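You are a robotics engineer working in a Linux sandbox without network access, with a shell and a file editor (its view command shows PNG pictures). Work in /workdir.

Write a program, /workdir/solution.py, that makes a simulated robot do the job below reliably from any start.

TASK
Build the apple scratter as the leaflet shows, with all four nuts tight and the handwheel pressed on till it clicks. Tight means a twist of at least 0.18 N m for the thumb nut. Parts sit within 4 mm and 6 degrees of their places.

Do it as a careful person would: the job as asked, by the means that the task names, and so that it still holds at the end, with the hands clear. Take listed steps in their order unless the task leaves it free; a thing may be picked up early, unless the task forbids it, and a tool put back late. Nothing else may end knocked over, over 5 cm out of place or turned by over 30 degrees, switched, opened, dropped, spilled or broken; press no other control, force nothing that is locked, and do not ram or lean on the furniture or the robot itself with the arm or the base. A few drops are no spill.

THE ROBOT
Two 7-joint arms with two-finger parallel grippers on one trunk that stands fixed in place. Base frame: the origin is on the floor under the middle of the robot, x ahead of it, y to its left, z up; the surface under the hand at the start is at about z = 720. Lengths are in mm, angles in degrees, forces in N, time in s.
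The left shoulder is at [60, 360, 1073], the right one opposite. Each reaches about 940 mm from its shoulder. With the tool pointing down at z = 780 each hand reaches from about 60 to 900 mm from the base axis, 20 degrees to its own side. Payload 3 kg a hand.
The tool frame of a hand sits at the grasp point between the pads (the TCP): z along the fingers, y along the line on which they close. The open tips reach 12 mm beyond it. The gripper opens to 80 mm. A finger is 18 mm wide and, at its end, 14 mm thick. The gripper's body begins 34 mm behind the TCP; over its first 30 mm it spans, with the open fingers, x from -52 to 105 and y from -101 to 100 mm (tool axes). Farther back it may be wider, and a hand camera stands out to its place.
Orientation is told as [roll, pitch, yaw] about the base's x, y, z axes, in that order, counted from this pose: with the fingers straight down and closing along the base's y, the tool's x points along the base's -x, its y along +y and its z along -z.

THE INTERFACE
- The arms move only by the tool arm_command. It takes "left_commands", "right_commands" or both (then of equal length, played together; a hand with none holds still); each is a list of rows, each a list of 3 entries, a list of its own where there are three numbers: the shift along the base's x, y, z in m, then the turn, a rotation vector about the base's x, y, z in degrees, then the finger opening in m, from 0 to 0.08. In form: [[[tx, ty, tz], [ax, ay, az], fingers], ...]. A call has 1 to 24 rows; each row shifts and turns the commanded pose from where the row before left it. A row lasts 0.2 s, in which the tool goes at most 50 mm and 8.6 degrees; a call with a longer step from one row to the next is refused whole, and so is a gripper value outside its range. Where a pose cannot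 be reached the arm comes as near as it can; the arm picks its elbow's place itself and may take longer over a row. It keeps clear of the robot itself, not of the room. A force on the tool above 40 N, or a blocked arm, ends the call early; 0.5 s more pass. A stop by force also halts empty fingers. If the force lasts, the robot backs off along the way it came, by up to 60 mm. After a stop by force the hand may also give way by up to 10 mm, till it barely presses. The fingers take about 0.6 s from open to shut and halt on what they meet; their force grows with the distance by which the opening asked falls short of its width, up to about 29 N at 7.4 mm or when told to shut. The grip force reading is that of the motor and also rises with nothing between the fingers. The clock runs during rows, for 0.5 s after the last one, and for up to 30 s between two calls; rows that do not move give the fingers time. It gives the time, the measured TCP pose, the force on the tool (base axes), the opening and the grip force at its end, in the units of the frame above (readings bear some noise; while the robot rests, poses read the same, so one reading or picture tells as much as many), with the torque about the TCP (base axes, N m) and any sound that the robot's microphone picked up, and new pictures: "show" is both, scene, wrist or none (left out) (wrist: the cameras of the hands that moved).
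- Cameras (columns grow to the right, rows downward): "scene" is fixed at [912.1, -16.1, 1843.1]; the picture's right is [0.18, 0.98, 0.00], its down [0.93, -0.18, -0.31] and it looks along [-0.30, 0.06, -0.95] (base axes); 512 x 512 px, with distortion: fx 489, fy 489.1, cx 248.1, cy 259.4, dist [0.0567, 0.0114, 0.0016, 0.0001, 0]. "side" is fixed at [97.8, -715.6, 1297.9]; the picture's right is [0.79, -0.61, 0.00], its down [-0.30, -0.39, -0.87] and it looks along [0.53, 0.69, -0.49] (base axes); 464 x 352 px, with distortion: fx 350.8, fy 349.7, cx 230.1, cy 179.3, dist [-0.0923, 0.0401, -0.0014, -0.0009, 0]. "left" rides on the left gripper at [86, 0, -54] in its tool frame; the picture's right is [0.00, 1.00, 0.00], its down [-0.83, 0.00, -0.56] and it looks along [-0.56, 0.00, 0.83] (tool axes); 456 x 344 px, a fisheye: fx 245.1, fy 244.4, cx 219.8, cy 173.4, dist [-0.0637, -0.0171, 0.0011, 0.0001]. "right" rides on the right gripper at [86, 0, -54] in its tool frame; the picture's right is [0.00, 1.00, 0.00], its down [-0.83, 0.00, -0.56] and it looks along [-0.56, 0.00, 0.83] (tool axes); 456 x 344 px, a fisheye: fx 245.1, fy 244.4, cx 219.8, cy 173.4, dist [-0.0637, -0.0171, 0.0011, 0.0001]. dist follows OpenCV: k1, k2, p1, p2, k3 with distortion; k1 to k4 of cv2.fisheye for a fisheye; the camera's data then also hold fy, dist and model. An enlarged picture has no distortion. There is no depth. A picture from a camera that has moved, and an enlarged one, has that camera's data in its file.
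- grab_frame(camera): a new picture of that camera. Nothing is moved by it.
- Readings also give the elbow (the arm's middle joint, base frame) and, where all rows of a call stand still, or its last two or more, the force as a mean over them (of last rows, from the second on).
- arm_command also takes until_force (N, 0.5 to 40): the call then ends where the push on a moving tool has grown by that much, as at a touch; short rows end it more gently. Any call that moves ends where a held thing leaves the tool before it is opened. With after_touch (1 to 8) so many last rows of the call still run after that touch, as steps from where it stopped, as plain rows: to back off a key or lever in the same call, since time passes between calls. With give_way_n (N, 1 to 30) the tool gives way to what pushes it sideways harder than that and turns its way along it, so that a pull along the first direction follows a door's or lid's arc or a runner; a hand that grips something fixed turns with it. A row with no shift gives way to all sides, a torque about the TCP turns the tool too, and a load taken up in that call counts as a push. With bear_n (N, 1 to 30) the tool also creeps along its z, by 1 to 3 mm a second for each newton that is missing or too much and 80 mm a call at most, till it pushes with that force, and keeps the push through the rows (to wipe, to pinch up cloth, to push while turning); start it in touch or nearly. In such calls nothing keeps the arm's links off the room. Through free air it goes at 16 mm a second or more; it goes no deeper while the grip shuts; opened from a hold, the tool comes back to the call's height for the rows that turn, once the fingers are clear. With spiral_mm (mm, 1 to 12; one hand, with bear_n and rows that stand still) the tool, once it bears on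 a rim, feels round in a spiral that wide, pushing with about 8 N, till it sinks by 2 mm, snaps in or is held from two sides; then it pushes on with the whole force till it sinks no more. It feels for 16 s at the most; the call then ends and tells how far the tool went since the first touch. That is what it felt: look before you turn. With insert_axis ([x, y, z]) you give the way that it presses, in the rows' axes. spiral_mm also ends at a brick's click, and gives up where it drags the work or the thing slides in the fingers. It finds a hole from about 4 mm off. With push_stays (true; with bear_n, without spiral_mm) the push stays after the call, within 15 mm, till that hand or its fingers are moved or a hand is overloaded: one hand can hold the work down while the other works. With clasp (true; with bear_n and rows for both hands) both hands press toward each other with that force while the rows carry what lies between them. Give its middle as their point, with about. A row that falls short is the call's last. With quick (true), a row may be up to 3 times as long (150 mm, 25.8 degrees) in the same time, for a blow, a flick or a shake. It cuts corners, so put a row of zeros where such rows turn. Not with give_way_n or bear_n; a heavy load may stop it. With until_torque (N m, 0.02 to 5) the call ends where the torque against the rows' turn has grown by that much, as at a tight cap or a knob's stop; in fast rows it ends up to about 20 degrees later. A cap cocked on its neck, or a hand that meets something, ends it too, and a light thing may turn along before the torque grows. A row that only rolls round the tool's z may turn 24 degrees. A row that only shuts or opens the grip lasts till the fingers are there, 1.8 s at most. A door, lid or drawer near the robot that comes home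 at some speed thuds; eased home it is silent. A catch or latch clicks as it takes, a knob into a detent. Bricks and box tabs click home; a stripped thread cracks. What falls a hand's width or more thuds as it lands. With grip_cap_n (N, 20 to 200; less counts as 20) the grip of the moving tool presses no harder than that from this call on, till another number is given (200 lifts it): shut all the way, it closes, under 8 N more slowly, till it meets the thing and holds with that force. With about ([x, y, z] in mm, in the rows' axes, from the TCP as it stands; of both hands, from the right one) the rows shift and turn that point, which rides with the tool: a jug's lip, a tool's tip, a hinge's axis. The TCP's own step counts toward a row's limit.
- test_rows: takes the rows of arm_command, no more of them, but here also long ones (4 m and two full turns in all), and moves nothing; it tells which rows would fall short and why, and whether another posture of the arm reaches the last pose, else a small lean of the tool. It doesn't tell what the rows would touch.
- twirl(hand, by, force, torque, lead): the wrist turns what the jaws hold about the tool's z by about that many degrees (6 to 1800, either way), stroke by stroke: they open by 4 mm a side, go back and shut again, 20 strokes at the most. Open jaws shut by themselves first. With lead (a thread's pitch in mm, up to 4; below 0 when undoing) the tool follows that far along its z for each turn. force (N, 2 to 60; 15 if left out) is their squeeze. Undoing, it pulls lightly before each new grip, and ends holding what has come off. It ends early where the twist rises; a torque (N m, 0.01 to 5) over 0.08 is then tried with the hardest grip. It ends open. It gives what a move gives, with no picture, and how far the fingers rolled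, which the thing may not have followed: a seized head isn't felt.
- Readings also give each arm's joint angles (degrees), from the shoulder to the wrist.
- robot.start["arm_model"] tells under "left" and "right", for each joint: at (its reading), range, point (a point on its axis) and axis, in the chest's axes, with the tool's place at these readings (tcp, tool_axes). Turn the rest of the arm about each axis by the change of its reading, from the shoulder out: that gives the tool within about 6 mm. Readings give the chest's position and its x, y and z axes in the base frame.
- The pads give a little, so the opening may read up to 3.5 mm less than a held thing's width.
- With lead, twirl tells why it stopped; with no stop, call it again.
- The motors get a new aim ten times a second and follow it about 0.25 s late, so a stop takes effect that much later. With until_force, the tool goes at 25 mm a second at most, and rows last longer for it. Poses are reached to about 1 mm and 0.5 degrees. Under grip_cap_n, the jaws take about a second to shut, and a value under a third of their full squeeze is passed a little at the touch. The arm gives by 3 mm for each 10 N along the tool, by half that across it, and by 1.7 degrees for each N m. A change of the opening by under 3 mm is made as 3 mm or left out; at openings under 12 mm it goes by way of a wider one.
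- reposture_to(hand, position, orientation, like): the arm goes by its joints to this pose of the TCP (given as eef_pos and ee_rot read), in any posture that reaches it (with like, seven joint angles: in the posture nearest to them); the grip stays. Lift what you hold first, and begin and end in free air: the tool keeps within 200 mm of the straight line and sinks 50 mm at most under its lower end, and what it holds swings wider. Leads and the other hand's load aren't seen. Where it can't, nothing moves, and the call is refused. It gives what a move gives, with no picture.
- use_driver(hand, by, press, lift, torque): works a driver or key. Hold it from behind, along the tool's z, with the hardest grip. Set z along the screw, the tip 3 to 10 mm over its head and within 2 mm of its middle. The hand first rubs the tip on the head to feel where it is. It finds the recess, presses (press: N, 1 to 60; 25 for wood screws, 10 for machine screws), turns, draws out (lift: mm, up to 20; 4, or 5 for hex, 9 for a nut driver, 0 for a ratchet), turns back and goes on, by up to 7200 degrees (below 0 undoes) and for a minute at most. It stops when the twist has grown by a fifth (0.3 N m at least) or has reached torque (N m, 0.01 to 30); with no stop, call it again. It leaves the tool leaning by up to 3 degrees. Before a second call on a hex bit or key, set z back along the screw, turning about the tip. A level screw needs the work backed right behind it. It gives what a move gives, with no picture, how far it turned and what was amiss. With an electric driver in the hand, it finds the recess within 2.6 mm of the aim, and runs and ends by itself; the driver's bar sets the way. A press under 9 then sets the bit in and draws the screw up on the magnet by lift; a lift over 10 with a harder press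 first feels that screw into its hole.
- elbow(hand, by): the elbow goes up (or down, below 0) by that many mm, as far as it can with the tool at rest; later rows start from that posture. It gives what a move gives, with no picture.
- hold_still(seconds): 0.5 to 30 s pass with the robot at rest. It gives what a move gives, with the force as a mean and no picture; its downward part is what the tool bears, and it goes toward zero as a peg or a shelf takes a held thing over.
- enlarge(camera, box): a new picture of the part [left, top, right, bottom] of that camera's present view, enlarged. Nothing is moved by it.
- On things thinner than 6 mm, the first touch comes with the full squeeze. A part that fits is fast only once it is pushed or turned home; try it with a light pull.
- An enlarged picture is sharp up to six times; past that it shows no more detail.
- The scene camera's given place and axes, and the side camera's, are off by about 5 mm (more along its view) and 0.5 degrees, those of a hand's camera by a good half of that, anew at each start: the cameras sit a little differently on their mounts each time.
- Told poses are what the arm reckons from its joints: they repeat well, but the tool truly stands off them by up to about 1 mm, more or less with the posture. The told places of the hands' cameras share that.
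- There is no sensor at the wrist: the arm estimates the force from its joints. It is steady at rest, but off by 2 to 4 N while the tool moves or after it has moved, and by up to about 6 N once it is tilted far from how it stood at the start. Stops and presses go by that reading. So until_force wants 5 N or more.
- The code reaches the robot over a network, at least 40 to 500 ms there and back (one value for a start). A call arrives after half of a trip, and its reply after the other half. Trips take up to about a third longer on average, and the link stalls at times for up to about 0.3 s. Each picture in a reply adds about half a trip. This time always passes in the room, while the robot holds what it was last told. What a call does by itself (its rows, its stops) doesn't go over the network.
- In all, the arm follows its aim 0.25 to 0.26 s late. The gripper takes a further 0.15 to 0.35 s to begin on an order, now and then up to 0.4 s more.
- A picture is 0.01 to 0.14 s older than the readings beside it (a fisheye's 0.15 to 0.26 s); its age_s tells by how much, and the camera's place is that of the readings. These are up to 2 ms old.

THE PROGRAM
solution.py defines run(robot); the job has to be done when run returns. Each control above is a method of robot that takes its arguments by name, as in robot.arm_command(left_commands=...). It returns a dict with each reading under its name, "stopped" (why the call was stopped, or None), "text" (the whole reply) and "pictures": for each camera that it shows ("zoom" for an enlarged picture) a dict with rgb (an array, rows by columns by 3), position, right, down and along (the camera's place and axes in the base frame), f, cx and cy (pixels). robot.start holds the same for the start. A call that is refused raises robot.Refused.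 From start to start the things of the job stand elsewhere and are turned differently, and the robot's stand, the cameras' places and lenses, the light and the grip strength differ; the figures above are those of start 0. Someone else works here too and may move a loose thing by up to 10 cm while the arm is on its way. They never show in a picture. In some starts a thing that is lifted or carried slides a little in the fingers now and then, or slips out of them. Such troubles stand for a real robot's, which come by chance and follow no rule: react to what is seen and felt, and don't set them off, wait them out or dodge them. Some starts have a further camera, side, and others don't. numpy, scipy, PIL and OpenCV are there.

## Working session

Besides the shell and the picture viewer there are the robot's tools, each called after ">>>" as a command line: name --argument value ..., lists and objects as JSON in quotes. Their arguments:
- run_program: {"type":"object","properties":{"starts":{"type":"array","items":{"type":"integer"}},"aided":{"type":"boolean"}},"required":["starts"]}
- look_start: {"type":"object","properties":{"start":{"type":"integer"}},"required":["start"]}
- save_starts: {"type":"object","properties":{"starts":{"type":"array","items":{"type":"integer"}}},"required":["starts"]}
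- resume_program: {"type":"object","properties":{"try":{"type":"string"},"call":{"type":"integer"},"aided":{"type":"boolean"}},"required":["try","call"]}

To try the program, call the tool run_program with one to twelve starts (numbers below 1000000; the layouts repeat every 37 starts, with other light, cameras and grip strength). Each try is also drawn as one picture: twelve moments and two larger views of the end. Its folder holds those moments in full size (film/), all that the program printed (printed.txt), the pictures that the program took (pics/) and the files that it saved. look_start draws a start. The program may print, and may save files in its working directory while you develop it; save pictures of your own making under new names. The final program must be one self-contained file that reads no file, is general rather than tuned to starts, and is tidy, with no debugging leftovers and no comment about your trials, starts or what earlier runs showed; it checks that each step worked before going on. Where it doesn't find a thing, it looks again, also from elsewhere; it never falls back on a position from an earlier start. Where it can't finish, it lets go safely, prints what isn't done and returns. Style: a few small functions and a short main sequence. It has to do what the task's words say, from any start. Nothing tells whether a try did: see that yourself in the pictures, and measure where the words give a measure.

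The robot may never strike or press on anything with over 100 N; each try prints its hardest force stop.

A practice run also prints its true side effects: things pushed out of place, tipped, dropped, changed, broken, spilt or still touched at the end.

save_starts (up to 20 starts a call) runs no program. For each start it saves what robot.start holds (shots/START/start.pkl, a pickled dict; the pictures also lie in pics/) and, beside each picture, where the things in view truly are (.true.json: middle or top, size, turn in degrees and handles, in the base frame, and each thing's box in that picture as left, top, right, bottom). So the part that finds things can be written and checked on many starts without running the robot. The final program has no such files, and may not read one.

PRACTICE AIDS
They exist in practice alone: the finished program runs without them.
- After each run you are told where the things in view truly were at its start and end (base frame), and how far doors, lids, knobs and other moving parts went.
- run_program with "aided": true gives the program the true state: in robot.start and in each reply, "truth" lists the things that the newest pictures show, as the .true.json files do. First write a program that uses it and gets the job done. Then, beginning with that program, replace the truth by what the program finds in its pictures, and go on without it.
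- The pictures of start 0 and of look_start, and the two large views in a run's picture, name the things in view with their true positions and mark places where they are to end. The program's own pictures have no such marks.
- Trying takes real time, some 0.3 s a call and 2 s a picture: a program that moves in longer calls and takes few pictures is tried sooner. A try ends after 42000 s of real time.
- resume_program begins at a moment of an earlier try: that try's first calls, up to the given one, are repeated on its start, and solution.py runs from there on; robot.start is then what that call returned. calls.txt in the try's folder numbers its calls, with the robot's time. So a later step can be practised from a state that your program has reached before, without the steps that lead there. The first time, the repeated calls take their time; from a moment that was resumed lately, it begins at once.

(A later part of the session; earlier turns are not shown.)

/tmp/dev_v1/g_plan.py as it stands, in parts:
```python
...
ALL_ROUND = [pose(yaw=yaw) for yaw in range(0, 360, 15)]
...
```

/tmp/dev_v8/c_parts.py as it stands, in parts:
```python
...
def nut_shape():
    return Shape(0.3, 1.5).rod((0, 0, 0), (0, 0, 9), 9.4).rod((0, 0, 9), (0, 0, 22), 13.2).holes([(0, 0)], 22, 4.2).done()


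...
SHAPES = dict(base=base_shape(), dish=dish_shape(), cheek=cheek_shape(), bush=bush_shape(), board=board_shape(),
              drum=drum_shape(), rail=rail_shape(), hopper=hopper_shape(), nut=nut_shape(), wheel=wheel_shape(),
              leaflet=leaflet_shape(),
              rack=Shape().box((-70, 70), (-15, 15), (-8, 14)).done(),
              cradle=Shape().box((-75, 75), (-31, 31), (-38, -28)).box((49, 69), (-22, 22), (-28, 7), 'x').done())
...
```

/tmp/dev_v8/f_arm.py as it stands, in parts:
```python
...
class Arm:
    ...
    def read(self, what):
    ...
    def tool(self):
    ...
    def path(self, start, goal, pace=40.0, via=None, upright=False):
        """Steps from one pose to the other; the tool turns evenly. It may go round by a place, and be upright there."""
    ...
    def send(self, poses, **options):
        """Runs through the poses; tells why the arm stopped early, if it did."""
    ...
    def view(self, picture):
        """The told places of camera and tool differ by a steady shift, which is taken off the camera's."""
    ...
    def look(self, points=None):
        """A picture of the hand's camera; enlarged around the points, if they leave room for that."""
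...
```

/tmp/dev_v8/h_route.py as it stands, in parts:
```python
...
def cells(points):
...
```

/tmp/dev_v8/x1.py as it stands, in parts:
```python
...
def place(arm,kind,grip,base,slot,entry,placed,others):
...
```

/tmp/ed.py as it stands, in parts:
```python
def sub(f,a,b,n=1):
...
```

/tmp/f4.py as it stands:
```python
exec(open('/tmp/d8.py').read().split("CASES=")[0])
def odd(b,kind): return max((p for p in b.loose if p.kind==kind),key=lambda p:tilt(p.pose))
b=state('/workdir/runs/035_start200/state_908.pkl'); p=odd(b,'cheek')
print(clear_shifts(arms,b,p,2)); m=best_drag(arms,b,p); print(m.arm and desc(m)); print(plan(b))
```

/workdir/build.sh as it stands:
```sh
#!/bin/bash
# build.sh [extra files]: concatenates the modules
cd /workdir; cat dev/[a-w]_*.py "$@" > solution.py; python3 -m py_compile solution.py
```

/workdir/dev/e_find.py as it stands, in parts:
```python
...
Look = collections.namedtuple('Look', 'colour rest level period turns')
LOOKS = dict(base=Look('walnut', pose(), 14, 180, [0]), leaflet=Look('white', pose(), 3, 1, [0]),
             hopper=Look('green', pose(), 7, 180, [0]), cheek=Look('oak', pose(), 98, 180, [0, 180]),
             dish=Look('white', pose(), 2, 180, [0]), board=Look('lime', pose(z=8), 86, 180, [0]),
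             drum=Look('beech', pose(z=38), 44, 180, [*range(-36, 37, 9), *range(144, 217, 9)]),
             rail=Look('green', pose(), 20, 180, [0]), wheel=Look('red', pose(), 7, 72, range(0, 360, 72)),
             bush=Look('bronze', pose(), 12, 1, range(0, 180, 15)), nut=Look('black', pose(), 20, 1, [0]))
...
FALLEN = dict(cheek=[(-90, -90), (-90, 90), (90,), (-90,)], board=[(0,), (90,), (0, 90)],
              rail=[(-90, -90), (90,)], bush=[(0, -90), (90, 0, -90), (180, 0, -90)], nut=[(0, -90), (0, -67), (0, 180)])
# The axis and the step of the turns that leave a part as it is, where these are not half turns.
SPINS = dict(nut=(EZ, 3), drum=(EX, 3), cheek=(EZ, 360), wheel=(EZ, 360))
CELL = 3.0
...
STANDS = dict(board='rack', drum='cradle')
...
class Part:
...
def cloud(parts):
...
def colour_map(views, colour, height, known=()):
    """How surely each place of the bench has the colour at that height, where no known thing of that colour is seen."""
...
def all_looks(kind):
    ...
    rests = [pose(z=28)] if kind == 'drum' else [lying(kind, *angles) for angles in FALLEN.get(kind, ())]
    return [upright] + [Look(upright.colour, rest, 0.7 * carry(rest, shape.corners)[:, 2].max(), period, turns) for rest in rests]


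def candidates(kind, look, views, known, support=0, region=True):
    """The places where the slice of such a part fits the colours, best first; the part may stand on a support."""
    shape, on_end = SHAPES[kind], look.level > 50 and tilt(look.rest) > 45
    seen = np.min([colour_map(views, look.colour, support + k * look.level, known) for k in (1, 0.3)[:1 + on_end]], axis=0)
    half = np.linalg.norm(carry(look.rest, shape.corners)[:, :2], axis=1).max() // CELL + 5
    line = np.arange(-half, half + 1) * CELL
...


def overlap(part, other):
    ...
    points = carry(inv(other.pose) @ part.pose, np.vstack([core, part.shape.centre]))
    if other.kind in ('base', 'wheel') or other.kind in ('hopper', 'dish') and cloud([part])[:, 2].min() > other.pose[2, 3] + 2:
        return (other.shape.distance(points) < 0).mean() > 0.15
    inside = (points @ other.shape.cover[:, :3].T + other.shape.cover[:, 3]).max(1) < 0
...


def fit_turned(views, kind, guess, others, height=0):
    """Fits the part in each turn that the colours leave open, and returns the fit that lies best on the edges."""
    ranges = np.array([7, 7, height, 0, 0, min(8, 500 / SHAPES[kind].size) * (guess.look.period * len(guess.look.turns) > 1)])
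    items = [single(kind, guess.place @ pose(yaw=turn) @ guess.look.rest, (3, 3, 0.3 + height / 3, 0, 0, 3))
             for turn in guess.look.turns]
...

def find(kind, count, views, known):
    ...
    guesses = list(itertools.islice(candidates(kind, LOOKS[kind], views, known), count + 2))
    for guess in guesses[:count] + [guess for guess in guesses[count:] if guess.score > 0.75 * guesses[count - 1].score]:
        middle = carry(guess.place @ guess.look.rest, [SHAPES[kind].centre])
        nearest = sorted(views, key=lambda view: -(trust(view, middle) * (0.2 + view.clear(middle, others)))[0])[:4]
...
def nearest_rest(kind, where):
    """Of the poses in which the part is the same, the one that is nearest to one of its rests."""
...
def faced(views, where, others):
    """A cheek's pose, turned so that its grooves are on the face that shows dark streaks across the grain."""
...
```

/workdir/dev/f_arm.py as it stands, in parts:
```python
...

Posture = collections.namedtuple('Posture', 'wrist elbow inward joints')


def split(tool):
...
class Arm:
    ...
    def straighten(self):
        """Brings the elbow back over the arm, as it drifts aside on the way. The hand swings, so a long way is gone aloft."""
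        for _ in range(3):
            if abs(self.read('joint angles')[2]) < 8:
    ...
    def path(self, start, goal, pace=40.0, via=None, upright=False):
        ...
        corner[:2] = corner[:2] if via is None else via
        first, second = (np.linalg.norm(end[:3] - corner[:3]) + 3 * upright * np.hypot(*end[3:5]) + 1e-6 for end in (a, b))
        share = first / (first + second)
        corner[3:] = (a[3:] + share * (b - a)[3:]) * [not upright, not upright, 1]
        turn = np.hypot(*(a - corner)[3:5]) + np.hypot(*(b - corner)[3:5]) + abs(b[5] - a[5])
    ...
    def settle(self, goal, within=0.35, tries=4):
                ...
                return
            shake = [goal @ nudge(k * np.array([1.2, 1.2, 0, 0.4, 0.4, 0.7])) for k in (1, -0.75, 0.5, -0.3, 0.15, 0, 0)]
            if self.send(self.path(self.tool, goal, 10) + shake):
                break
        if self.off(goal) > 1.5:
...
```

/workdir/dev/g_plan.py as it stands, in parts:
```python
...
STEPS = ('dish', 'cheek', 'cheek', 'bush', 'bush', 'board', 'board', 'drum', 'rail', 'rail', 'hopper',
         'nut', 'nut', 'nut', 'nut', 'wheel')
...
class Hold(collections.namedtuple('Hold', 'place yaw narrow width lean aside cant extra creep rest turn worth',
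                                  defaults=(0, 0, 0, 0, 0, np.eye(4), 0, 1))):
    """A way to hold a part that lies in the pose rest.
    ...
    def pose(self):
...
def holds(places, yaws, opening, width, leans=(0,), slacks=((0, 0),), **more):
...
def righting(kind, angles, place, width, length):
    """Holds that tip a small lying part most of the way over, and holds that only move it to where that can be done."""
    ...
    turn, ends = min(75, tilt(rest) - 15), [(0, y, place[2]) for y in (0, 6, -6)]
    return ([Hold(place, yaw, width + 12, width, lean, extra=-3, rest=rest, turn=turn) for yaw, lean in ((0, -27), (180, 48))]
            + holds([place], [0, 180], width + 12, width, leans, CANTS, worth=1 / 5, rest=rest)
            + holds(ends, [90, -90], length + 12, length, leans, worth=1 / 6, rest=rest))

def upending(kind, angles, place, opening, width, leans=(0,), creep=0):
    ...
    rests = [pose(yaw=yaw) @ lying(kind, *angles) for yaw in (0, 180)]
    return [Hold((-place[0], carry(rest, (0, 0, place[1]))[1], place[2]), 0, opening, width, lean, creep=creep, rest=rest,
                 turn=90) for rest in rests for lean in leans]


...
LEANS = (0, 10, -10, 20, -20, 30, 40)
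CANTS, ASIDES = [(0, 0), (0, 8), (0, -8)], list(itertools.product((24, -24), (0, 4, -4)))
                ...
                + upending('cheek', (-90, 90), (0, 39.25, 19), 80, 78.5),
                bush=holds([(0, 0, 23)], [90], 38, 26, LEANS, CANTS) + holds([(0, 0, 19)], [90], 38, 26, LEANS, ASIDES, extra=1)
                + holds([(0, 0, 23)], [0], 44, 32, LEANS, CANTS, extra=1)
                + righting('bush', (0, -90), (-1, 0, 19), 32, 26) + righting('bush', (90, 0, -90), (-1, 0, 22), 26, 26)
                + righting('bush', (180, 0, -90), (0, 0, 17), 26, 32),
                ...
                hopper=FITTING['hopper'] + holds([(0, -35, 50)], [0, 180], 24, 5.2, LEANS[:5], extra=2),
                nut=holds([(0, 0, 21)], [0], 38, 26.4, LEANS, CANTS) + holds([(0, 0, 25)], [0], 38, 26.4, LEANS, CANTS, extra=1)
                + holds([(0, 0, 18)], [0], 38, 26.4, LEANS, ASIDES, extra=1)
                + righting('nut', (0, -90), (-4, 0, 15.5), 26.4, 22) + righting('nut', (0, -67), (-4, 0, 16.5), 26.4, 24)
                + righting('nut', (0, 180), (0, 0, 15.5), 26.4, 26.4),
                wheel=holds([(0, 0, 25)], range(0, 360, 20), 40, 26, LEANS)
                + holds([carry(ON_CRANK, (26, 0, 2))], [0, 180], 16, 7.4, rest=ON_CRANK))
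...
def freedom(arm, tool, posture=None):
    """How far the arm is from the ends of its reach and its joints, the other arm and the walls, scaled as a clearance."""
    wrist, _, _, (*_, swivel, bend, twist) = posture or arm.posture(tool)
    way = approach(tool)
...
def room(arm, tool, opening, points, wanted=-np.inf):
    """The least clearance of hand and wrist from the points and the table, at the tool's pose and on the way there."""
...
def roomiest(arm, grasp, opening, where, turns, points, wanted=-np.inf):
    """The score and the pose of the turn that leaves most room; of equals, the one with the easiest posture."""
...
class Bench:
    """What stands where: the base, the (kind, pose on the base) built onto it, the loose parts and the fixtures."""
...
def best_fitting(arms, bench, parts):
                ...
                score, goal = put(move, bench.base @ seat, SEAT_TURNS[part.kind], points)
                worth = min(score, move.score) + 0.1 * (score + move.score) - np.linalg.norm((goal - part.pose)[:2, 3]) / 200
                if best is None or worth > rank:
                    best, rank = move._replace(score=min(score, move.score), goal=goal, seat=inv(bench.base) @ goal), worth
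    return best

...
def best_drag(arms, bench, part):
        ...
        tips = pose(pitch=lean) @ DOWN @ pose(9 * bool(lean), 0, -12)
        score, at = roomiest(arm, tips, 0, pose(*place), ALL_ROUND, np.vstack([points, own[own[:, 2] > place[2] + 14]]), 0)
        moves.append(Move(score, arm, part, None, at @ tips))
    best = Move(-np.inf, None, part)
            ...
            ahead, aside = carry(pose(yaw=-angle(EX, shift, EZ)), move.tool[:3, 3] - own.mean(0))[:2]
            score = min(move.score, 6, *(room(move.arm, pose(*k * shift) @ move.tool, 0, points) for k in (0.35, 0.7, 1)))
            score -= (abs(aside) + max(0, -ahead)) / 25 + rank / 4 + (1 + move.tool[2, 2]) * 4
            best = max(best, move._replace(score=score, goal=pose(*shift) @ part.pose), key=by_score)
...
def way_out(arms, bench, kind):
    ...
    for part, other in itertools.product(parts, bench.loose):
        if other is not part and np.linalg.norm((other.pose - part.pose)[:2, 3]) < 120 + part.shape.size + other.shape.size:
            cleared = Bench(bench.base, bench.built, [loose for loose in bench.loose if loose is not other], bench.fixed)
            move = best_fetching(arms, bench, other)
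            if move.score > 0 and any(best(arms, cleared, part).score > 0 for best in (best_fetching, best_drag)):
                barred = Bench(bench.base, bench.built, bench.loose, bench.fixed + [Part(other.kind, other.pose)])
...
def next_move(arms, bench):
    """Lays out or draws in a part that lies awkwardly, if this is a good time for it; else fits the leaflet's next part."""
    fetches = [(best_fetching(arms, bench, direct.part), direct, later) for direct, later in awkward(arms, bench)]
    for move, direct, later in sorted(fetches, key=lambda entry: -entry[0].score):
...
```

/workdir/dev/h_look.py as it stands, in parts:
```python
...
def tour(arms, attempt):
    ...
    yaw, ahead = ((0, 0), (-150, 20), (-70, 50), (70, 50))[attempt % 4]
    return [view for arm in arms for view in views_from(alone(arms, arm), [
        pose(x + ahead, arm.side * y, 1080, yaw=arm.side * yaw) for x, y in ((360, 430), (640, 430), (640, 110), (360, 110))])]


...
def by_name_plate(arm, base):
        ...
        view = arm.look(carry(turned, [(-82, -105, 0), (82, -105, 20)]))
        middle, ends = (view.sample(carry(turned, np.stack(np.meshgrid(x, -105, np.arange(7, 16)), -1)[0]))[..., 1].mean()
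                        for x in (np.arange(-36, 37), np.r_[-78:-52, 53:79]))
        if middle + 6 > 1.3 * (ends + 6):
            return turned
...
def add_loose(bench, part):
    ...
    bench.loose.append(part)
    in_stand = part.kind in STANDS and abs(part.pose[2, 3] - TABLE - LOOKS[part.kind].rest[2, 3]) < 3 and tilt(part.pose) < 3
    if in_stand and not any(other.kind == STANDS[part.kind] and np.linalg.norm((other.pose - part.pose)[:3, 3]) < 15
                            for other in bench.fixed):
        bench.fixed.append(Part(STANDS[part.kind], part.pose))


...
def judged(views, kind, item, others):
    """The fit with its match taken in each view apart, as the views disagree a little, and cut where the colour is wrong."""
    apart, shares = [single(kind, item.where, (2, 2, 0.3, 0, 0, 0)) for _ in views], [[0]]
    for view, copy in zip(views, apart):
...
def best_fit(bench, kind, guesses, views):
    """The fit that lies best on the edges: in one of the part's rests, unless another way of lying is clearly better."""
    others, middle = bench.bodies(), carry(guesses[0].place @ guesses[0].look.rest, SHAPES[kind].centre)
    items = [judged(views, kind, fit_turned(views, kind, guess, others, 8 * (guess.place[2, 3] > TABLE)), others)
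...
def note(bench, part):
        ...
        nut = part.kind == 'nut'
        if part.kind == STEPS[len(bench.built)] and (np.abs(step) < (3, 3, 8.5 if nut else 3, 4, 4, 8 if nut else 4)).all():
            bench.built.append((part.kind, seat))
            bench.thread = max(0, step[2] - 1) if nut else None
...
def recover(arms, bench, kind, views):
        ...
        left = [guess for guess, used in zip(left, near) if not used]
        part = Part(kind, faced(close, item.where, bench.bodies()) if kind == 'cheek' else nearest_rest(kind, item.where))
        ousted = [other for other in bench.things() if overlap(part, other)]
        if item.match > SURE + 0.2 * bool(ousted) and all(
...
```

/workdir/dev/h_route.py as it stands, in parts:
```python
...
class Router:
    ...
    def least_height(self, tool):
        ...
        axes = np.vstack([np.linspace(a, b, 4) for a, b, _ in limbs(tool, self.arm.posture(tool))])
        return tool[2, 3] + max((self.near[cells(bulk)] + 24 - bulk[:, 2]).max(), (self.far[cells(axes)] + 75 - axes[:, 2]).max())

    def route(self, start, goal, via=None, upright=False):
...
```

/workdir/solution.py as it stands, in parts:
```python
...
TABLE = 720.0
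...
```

```bash
cd /workdir; sed -i 's/clear_shifts(arms,b,p,2)/clear_shifts(arms,b,p)/' /tmp/f4.py; ./build.sh; cp solution.py /tmp/before_tidy.py; python3 - <<'EOF'
exec(open('/tmp/ed.py').read())
sub('c_parts.py','''    return Shape(0.3, 1.5).rod((0, 0, 0), (0, 0, 9), 9.4).rod((0, 0, 9), (0, 0, 22), 13.2).holes([(0, 0)], 22, 4.2).done()
''','''    s = Shape(0.3, 1.5).rod((0, 0, 0), (0, 0, 9), 9.4).rod((0, 0, 9), (0, 0, 22), 13.2)
    return s.holes([(0, 0)], 22, 4.2).done()
''')
sub('e_find.py','''              rail=[(-90, -90), (90,)], bush=[(0, -90), (90, 0, -90), (180, 0, -90)], nut=[(0, -90), (0, -67), (0, 180)])
''','''              rail=[(-90, -90), (90,)], bush=[(0, -90), (90, 0, -90), (180, 0, -90)],
              nut=[(0, -90), (0, -67), (0, 180)])
''')
sub('e_find.py','''    return [upright] + [Look(upright.colour, rest, 0.7 * carry(rest, shape.corners)[:, 2].max(), period, turns) for rest in rests]
''','''    return [upright] + [Look(upright.colour, rest, 0.7 * carry(rest, shape.corners)[:, 2].max(), period, turns)
                        for rest in rests]
''')
sub('e_find.py','''    shape, on_end = SHAPES[kind], look.level > 50 and tilt(look.rest) > 45
    seen = np.min([colour_map(views, look.colour, support + k * look.level, known) for k in (1, 0.3)[:1 + on_end]], axis=0)
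''','''    shape, slices = SHAPES[kind], (1, 0.3) if look.level > 50 and tilt(look.rest) > 45 else (1,)
    seen = np.min([colour_map(views, look.colour, support + k * look.level, known) for k in slices], axis=0)
''')
sub('e_find.py','''    if other.kind in ('base', 'wheel') or other.kind in ('hopper', 'dish') and cloud([part])[:, 2].min() > other.pose[2, 3] + 2:
''','''    on_ledge = other.kind in ('hopper', 'dish') and cloud([part])[:, 2].min() > other.pose[2, 3] + 2
    if on_ledge or other.kind in ('base', 'wheel'):
''')
sub('e_find.py','''    ranges = np.array([7, 7, height, 0, 0, min(8, 500 / SHAPES[kind].size) * (guess.look.period * len(guess.look.turns) > 1)])
''','''    is_round = guess.look.period == len(guess.look.turns) == 1
    ranges = np.array([7, 7, height, 0, 0, 0 if is_round else min(8, 500 / SHAPES[kind].size)])
''')
sub('e_find.py','''    for guess in guesses[:count] + [guess for guess in guesses[count:] if guess.score > 0.75 * guesses[count - 1].score]:
''','''    rivals = [guess for guess in guesses[count:] if guess.score > 0.75 * guesses[count - 1].score]
    for guess in guesses[:count] + rivals:
''')
sub('f_arm.py','''        """Brings the elbow back over the arm, as it drifts aside on the way. The hand swings, so a long way is gone aloft."""
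''','''        """Brings the elbow back over the arm, as it drifts aside. The hand swings, so a long way is gone aloft."""
''')
sub('f_arm.py','''        first, second = (np.linalg.norm(end[:3] - corner[:3]) + 3 * upright * np.hypot(*end[3:5]) + 1e-6 for end in (a, b))
''','''        first, second = (np.linalg.norm(end[:3] - corner[:3]) + 3 * upright * np.hypot(*end[3:5]) + 1e-6
                         for end in (a, b))
''')
sub('f_arm.py','''            shake = [goal @ nudge(k * np.array([1.2, 1.2, 0, 0.4, 0.4, 0.7])) for k in (1, -0.75, 0.5, -0.3, 0.15, 0, 0)]
            if self.send(self.path(self.tool, goal, 10) + shake):
''','''            if self.send(self.path(self.tool, goal, 10) + [goal @ nudge(step) for step in SHAKE]):
''')
sub('f_arm.py','''Posture = collections.namedtuple('Posture', 'wrist elbow inward joints')
''','''Posture = collections.namedtuple('Posture', 'wrist elbow inward joints')
SHAKE = np.outer((1, -0.75, 0.5, -0.3, 0.15, 0, 0), (1.2, 1.2, 0, 0.4, 0.4, 0.7))
''')
sub('g_plan.py','''    return ([Hold(place, yaw, width + 12, width, lean, extra=-3, rest=rest, turn=turn) for yaw, lean in ((0, -27), (180, 48))]
''','''    return ([Hold(place, yaw, width + 12, width, lean, extra=-3, rest=rest, turn=turn)
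             for yaw, lean in ((0, -27), (180, 48))]
''')
sub('g_plan.py','''    return [Hold((-place[0], carry(rest, (0, 0, place[1]))[1], place[2]), 0, opening, width, lean, creep=creep, rest=rest,
                 turn=90) for rest in rests for lean in leans]
''','''    return [Hold((-place[0], carry(rest, (0, 0, place[1]))[1], place[2]), 0, opening, width, lean,
                 creep=creep, rest=rest, turn=90) for rest in rests for lean in leans]
''')
sub('g_plan.py','''                bush=holds([(0, 0, 23)], [90], 38, 26, LEANS, CANTS) + holds([(0, 0, 19)], [90], 38, 26, LEANS, ASIDES, extra=1)
''','''                bush=holds([(0, 0, 23)], [90], 38, 26, LEANS, CANTS)
                + holds([(0, 0, 19)], [90], 38, 26, LEANS, ASIDES, extra=1)
''')
sub('g_plan.py','''                nut=holds([(0, 0, 21)], [0], 38, 26.4, LEANS, CANTS) + holds([(0, 0, 25)], [0], 38, 26.4, LEANS, CANTS, extra=1)
''','''                nut=holds([(0, 0, 21)], [0], 38, 26.4, LEANS, CANTS)
                + holds([(0, 0, 25)], [0], 38, 26.4, LEANS, CANTS, extra=1)
''')
sub('g_plan.py','''                + righting('nut', (0, -90), (-4, 0, 15.5), 26.4, 22) + righting('nut', (0, -67), (-4, 0, 16.5), 26.4, 24)
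''','''                + righting('nut', (0, -90), (-4, 0, 15.5), 26.4, 22)
                + righting('nut', (0, -67), (-4, 0, 16.5), 26.4, 24)
''')
sub('g_plan.py','''    """How far the arm is from the ends of its reach and its joints, the other arm and the walls, scaled as a clearance."""
''','''    """How far the arm is from the ends of its reach and its joints, the other arm and the walls, as a clearance."""
''')
sub('g_plan.py','''                worth = min(score, move.score) + 0.1 * (score + move.score) - np.linalg.norm((goal - part.pose)[:2, 3]) / 200
                if best is None or worth > rank:
                    best, rank = move._replace(score=min(score, move.score), goal=goal, seat=inv(bench.base) @ goal), worth
''','''                least = min(score, move.score)
                worth = least + 0.1 * (score + move.score) - np.linalg.norm((goal - part.pose)[:2, 3]) / 200
                if best is None or worth > rank:
                    best, rank = move._replace(score=least, goal=goal, seat=inv(bench.base) @ goal), worth
''')
sub('g_plan.py','''        score, at = roomiest(arm, tips, 0, pose(*place), ALL_ROUND, np.vstack([points, own[own[:, 2] > place[2] + 14]]), 0)
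''','''        in_way = np.vstack([points, own[own[:, 2] > place[2] + 14]])
        score, at = roomiest(arm, tips, 0, pose(*place), ALL_ROUND, in_way, 0)
''')
sub('g_plan.py','''            score = min(move.score, 6, *(room(move.arm, pose(*k * shift) @ move.tool, 0, points) for k in (0.35, 0.7, 1)))
''','''            on_way = [room(move.arm, pose(*k * shift) @ move.tool, 0, points) for k in (0.35, 0.7, 1)]
            score = min(move.score, 6, *on_way)
''')
sub('g_plan.py','''        if other is not part and np.linalg.norm((other.pose - part.pose)[:2, 3]) < 120 + part.shape.size + other.shape.size:
            cleared = Bench(bench.base, bench.built, [loose for loose in bench.loose if loose is not other], bench.fixed)
            move = best_fetching(arms, bench, other)
''','''        apart = np.linalg.norm((other.pose - part.pose)[:2, 3]) - part.shape.size - other.shape.size
        if other is not part and apart < 120:
            cleared, move = bench.copy(), best_fetching(arms, bench, other)
            cleared.loose.remove(other)
''')
sub('g_plan.py','''    """Lays out or draws in a part that lies awkwardly, if this is a good time for it; else fits the leaflet's next part."""
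''','''    """Lays out or draws in a part that lies awkwardly, if this is a good time for it; else fits the next part."""
''')
sub('h_look.py','''    return [view for arm in arms for view in views_from(alone(arms, arm), [
        pose(x + ahead, arm.side * y, 1080, yaw=arm.side * yaw) for x, y in ((360, 430), (640, 430), (640, 110), (360, 110))])]
''','''    places = (360, 430), (640, 430), (640, 110), (360, 110)
    return [view for arm in arms for view in views_from(alone(arms, arm), [
        pose(x + ahead, arm.side * y, 1080, yaw=arm.side * yaw) for x, y in places])]
''')
sub('h_look.py','''        middle, ends = (view.sample(carry(turned, np.stack(np.meshgrid(x, -105, np.arange(7, 16)), -1)[0]))[..., 1].mean()
                        for x in (np.arange(-36, 37), np.r_[-78:-52, 53:79]))
''','''        patches = (np.stack(np.meshgrid(x, -105, np.r_[7:16]), -1)[0] for x in (np.r_[-36:37], np.r_[-78:-52, 53:79]))
        middle, ends = (view.sample(carry(turned, patch))[..., 1].mean() for patch in patches)
''')
sub('h_look.py','''    in_stand = part.kind in STANDS and abs(part.pose[2, 3] - TABLE - LOOKS[part.kind].rest[2, 3]) < 3 and tilt(part.pose) < 3
    if in_stand and not any(other.kind == STANDS[part.kind] and np.linalg.norm((other.pose - part.pose)[:3, 3]) < 15
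                            for other in bench.fixed):
        bench.fixed.append(Part(STANDS[part.kind], part.pose))
''','''    stand, height = STANDS.get(part.kind), part.pose[2, 3] - TABLE - LOOKS[part.kind].rest[2, 3]
    known = any(other.kind == stand and np.linalg.norm((other.pose - part.pose)[:3, 3]) < 15 for other in bench.fixed)
    if stand and abs(height) < 3 and tilt(part.pose) < 3 and not known:
        bench.fixed.append(Part(stand, part.pose))
''')
sub('h_look.py','''    """The fit with its match taken in each view apart, as the views disagree a little, and cut where the colour is wrong."""
''','''    """The fit with its match taken in each view apart, as they disagree a little, and cut where the colour is wrong."""
''')
sub('h_look.py','''    """The fit that lies best on the edges: in one of the part's rests, unless another way of lying is clearly better."""
''','''    """The fit that lies best on the edges: in one of the part's rests, unless another pose is clearly better."""
''')
sub('h_look.py','''        if part.kind == STEPS[len(bench.built)] and (np.abs(step) < (3, 3, 8.5 if nut else 3, 4, 4, 8 if nut else 4)).all():
''','''        limits = (3, 3, 8.5, 4, 4, 8) if nut else (3, 3, 3, 4, 4, 4)
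        if part.kind == STEPS[len(bench.built)] and (np.abs(step) < limits).all():
''')
sub('h_look.py','''        part = Part(kind, faced(close, item.where, bench.bodies()) if kind == 'cheek' else nearest_rest(kind, item.where))
''','''        where = faced(close, item.where, bench.bodies()) if kind == 'cheek' else nearest_rest(kind, item.where)
        part = Part(kind, where)
''')
sub('h_route.py','''        return tool[2, 3] + max((self.near[cells(bulk)] + 24 - bulk[:, 2]).max(), (self.far[cells(axes)] + 75 - axes[:, 2]).max())
''','''        lacking = np.r_[self.near[cells(bulk)] + 24 - bulk[:, 2], self.far[cells(axes)] + 75 - axes[:, 2]]
        return tool[2, 3] + lacking.max()
''')
EOF
./build.sh; awk 'length($0)>120 {print NR": "$0}' solution.py; wc -l solution.py; sleep 240; cat /tmp/p6_a.txt /tmp/p6_b.txt | cut -c1-260 | sort -n | sed -n '11,19p;28,40p'
```

```text
2113 solution.py
10  n n b r n 45s/5
11  n c w 27s/3
12  n n @0[DRAG wheel(923,-351)r 3.6 by [-53. -53.] tool (882.4 -329.1 744.4 | 0.00 15.00 165.00)] w 42s/14
13  n n @0[DRAG wheel(896,-132)r 5.4 by [ -78. -134.] tool (864.6 -166.1 744.4 | 0.00 15.00 -165.00)] 54s/13
14  n n b @0[nut(812,18)r 3.2 l40] @0[DRAG wheel(942,-252)r 4.1 by [-125. -217.] tool (904.1 -289.0 745.4 | 0.00 42.00 -135.00)] 50s/12
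15  r @0[wheel(932,-237)r 1.7 l40] @0[nut(874,43)l -1.0 l31 o21 c-4] 38s/8
16  21s/2
19  r n n b 37s/4
20  c b r n n 50s/6
29  n n r @0[rail(619,-144)l 4.3 l40 c8] 43s/8
30  r n b w n n 52s/5
31  n n n b 31s/4
```

```bash
cd /workdir; grep -l CRASH runs/0[23]*/log.txt; sleep 200; cat /tmp/p6_a.txt /tmp/p6_b.txt | cut -c1-260 | sort -n | sed -n '18,19p;28,40p'; pgrep -f p6.py; cat runs/030_start112/printed.txt | head -20
```

```text
runs/023_start1/log.txt
runs/023_start14/log.txt
runs/023_start15/log.txt
runs/023_start2/log.txt
runs/023_start22/log.txt
runs/023_start26/log.txt
runs/023_start33/log.txt
runs/023_start9/log.txt
17  n r n @0[wheel(911,-300)r 2.8 l-20] 35s/3
18  n n n n w @0[bush(787,10)l 2.3 l-10 c8] 49s/5
27  r n b b n 29s/4
28  n n n w @0[nut(806,42)l 2.5 o24 c4] 48s/8
29  n n r @0[rail(619,-144)l 4.3 l40 c8] 43s/8
30  r n b w n n 52s/5
31  n n n b 31s/4
32  b r @2[nut(644,42)l 4.1 l-20 c-8] 127s/25
33  w n @0[nut(867,-84)r 3.6 l22 o24 c4] @0[nut(838,-15)r -0.8 l-17 c9] n 61s/10
34  n n r @0[nut(806,-40)r 4.6 o-24 c-4] 46s/5
35  n n w r 42s/5
4439
Trouble: the left hand was stopped: stopped in row 8 (left hand): the held thing left the tool; the commanded pose is now the measured one
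Trouble: the right hand was stopped: stopped in row 12 (right hand): the held thing left the tool; the commanded pose is now the measured one
Trouble: the nut is not where it was
Trouble: the fingers missed the rail
Trouble: the right hand was stopped: stopped in row 18 (right hand): the held thing left the tool; the commanded pose is now the measured one
Trouble: the left hand was stopped: stopped in row 16 (left hand): the held thing left the tool; the commanded pose is now the measured one
Trouble: the nut is not where it was
The scratter is built.
```

```bash
cd /workdir; sleep 45; tail -1 /tmp/p6_b.txt | cut -c1-200; ./build.sh; rm -rf /tmp/dev_v9; cp -r dev /tmp/dev_v9; cp solution.py /tmp/solution_v9.py; grep -c "pickle\|open(" solution.py
```

```text
36  n n 32s/4
0
```

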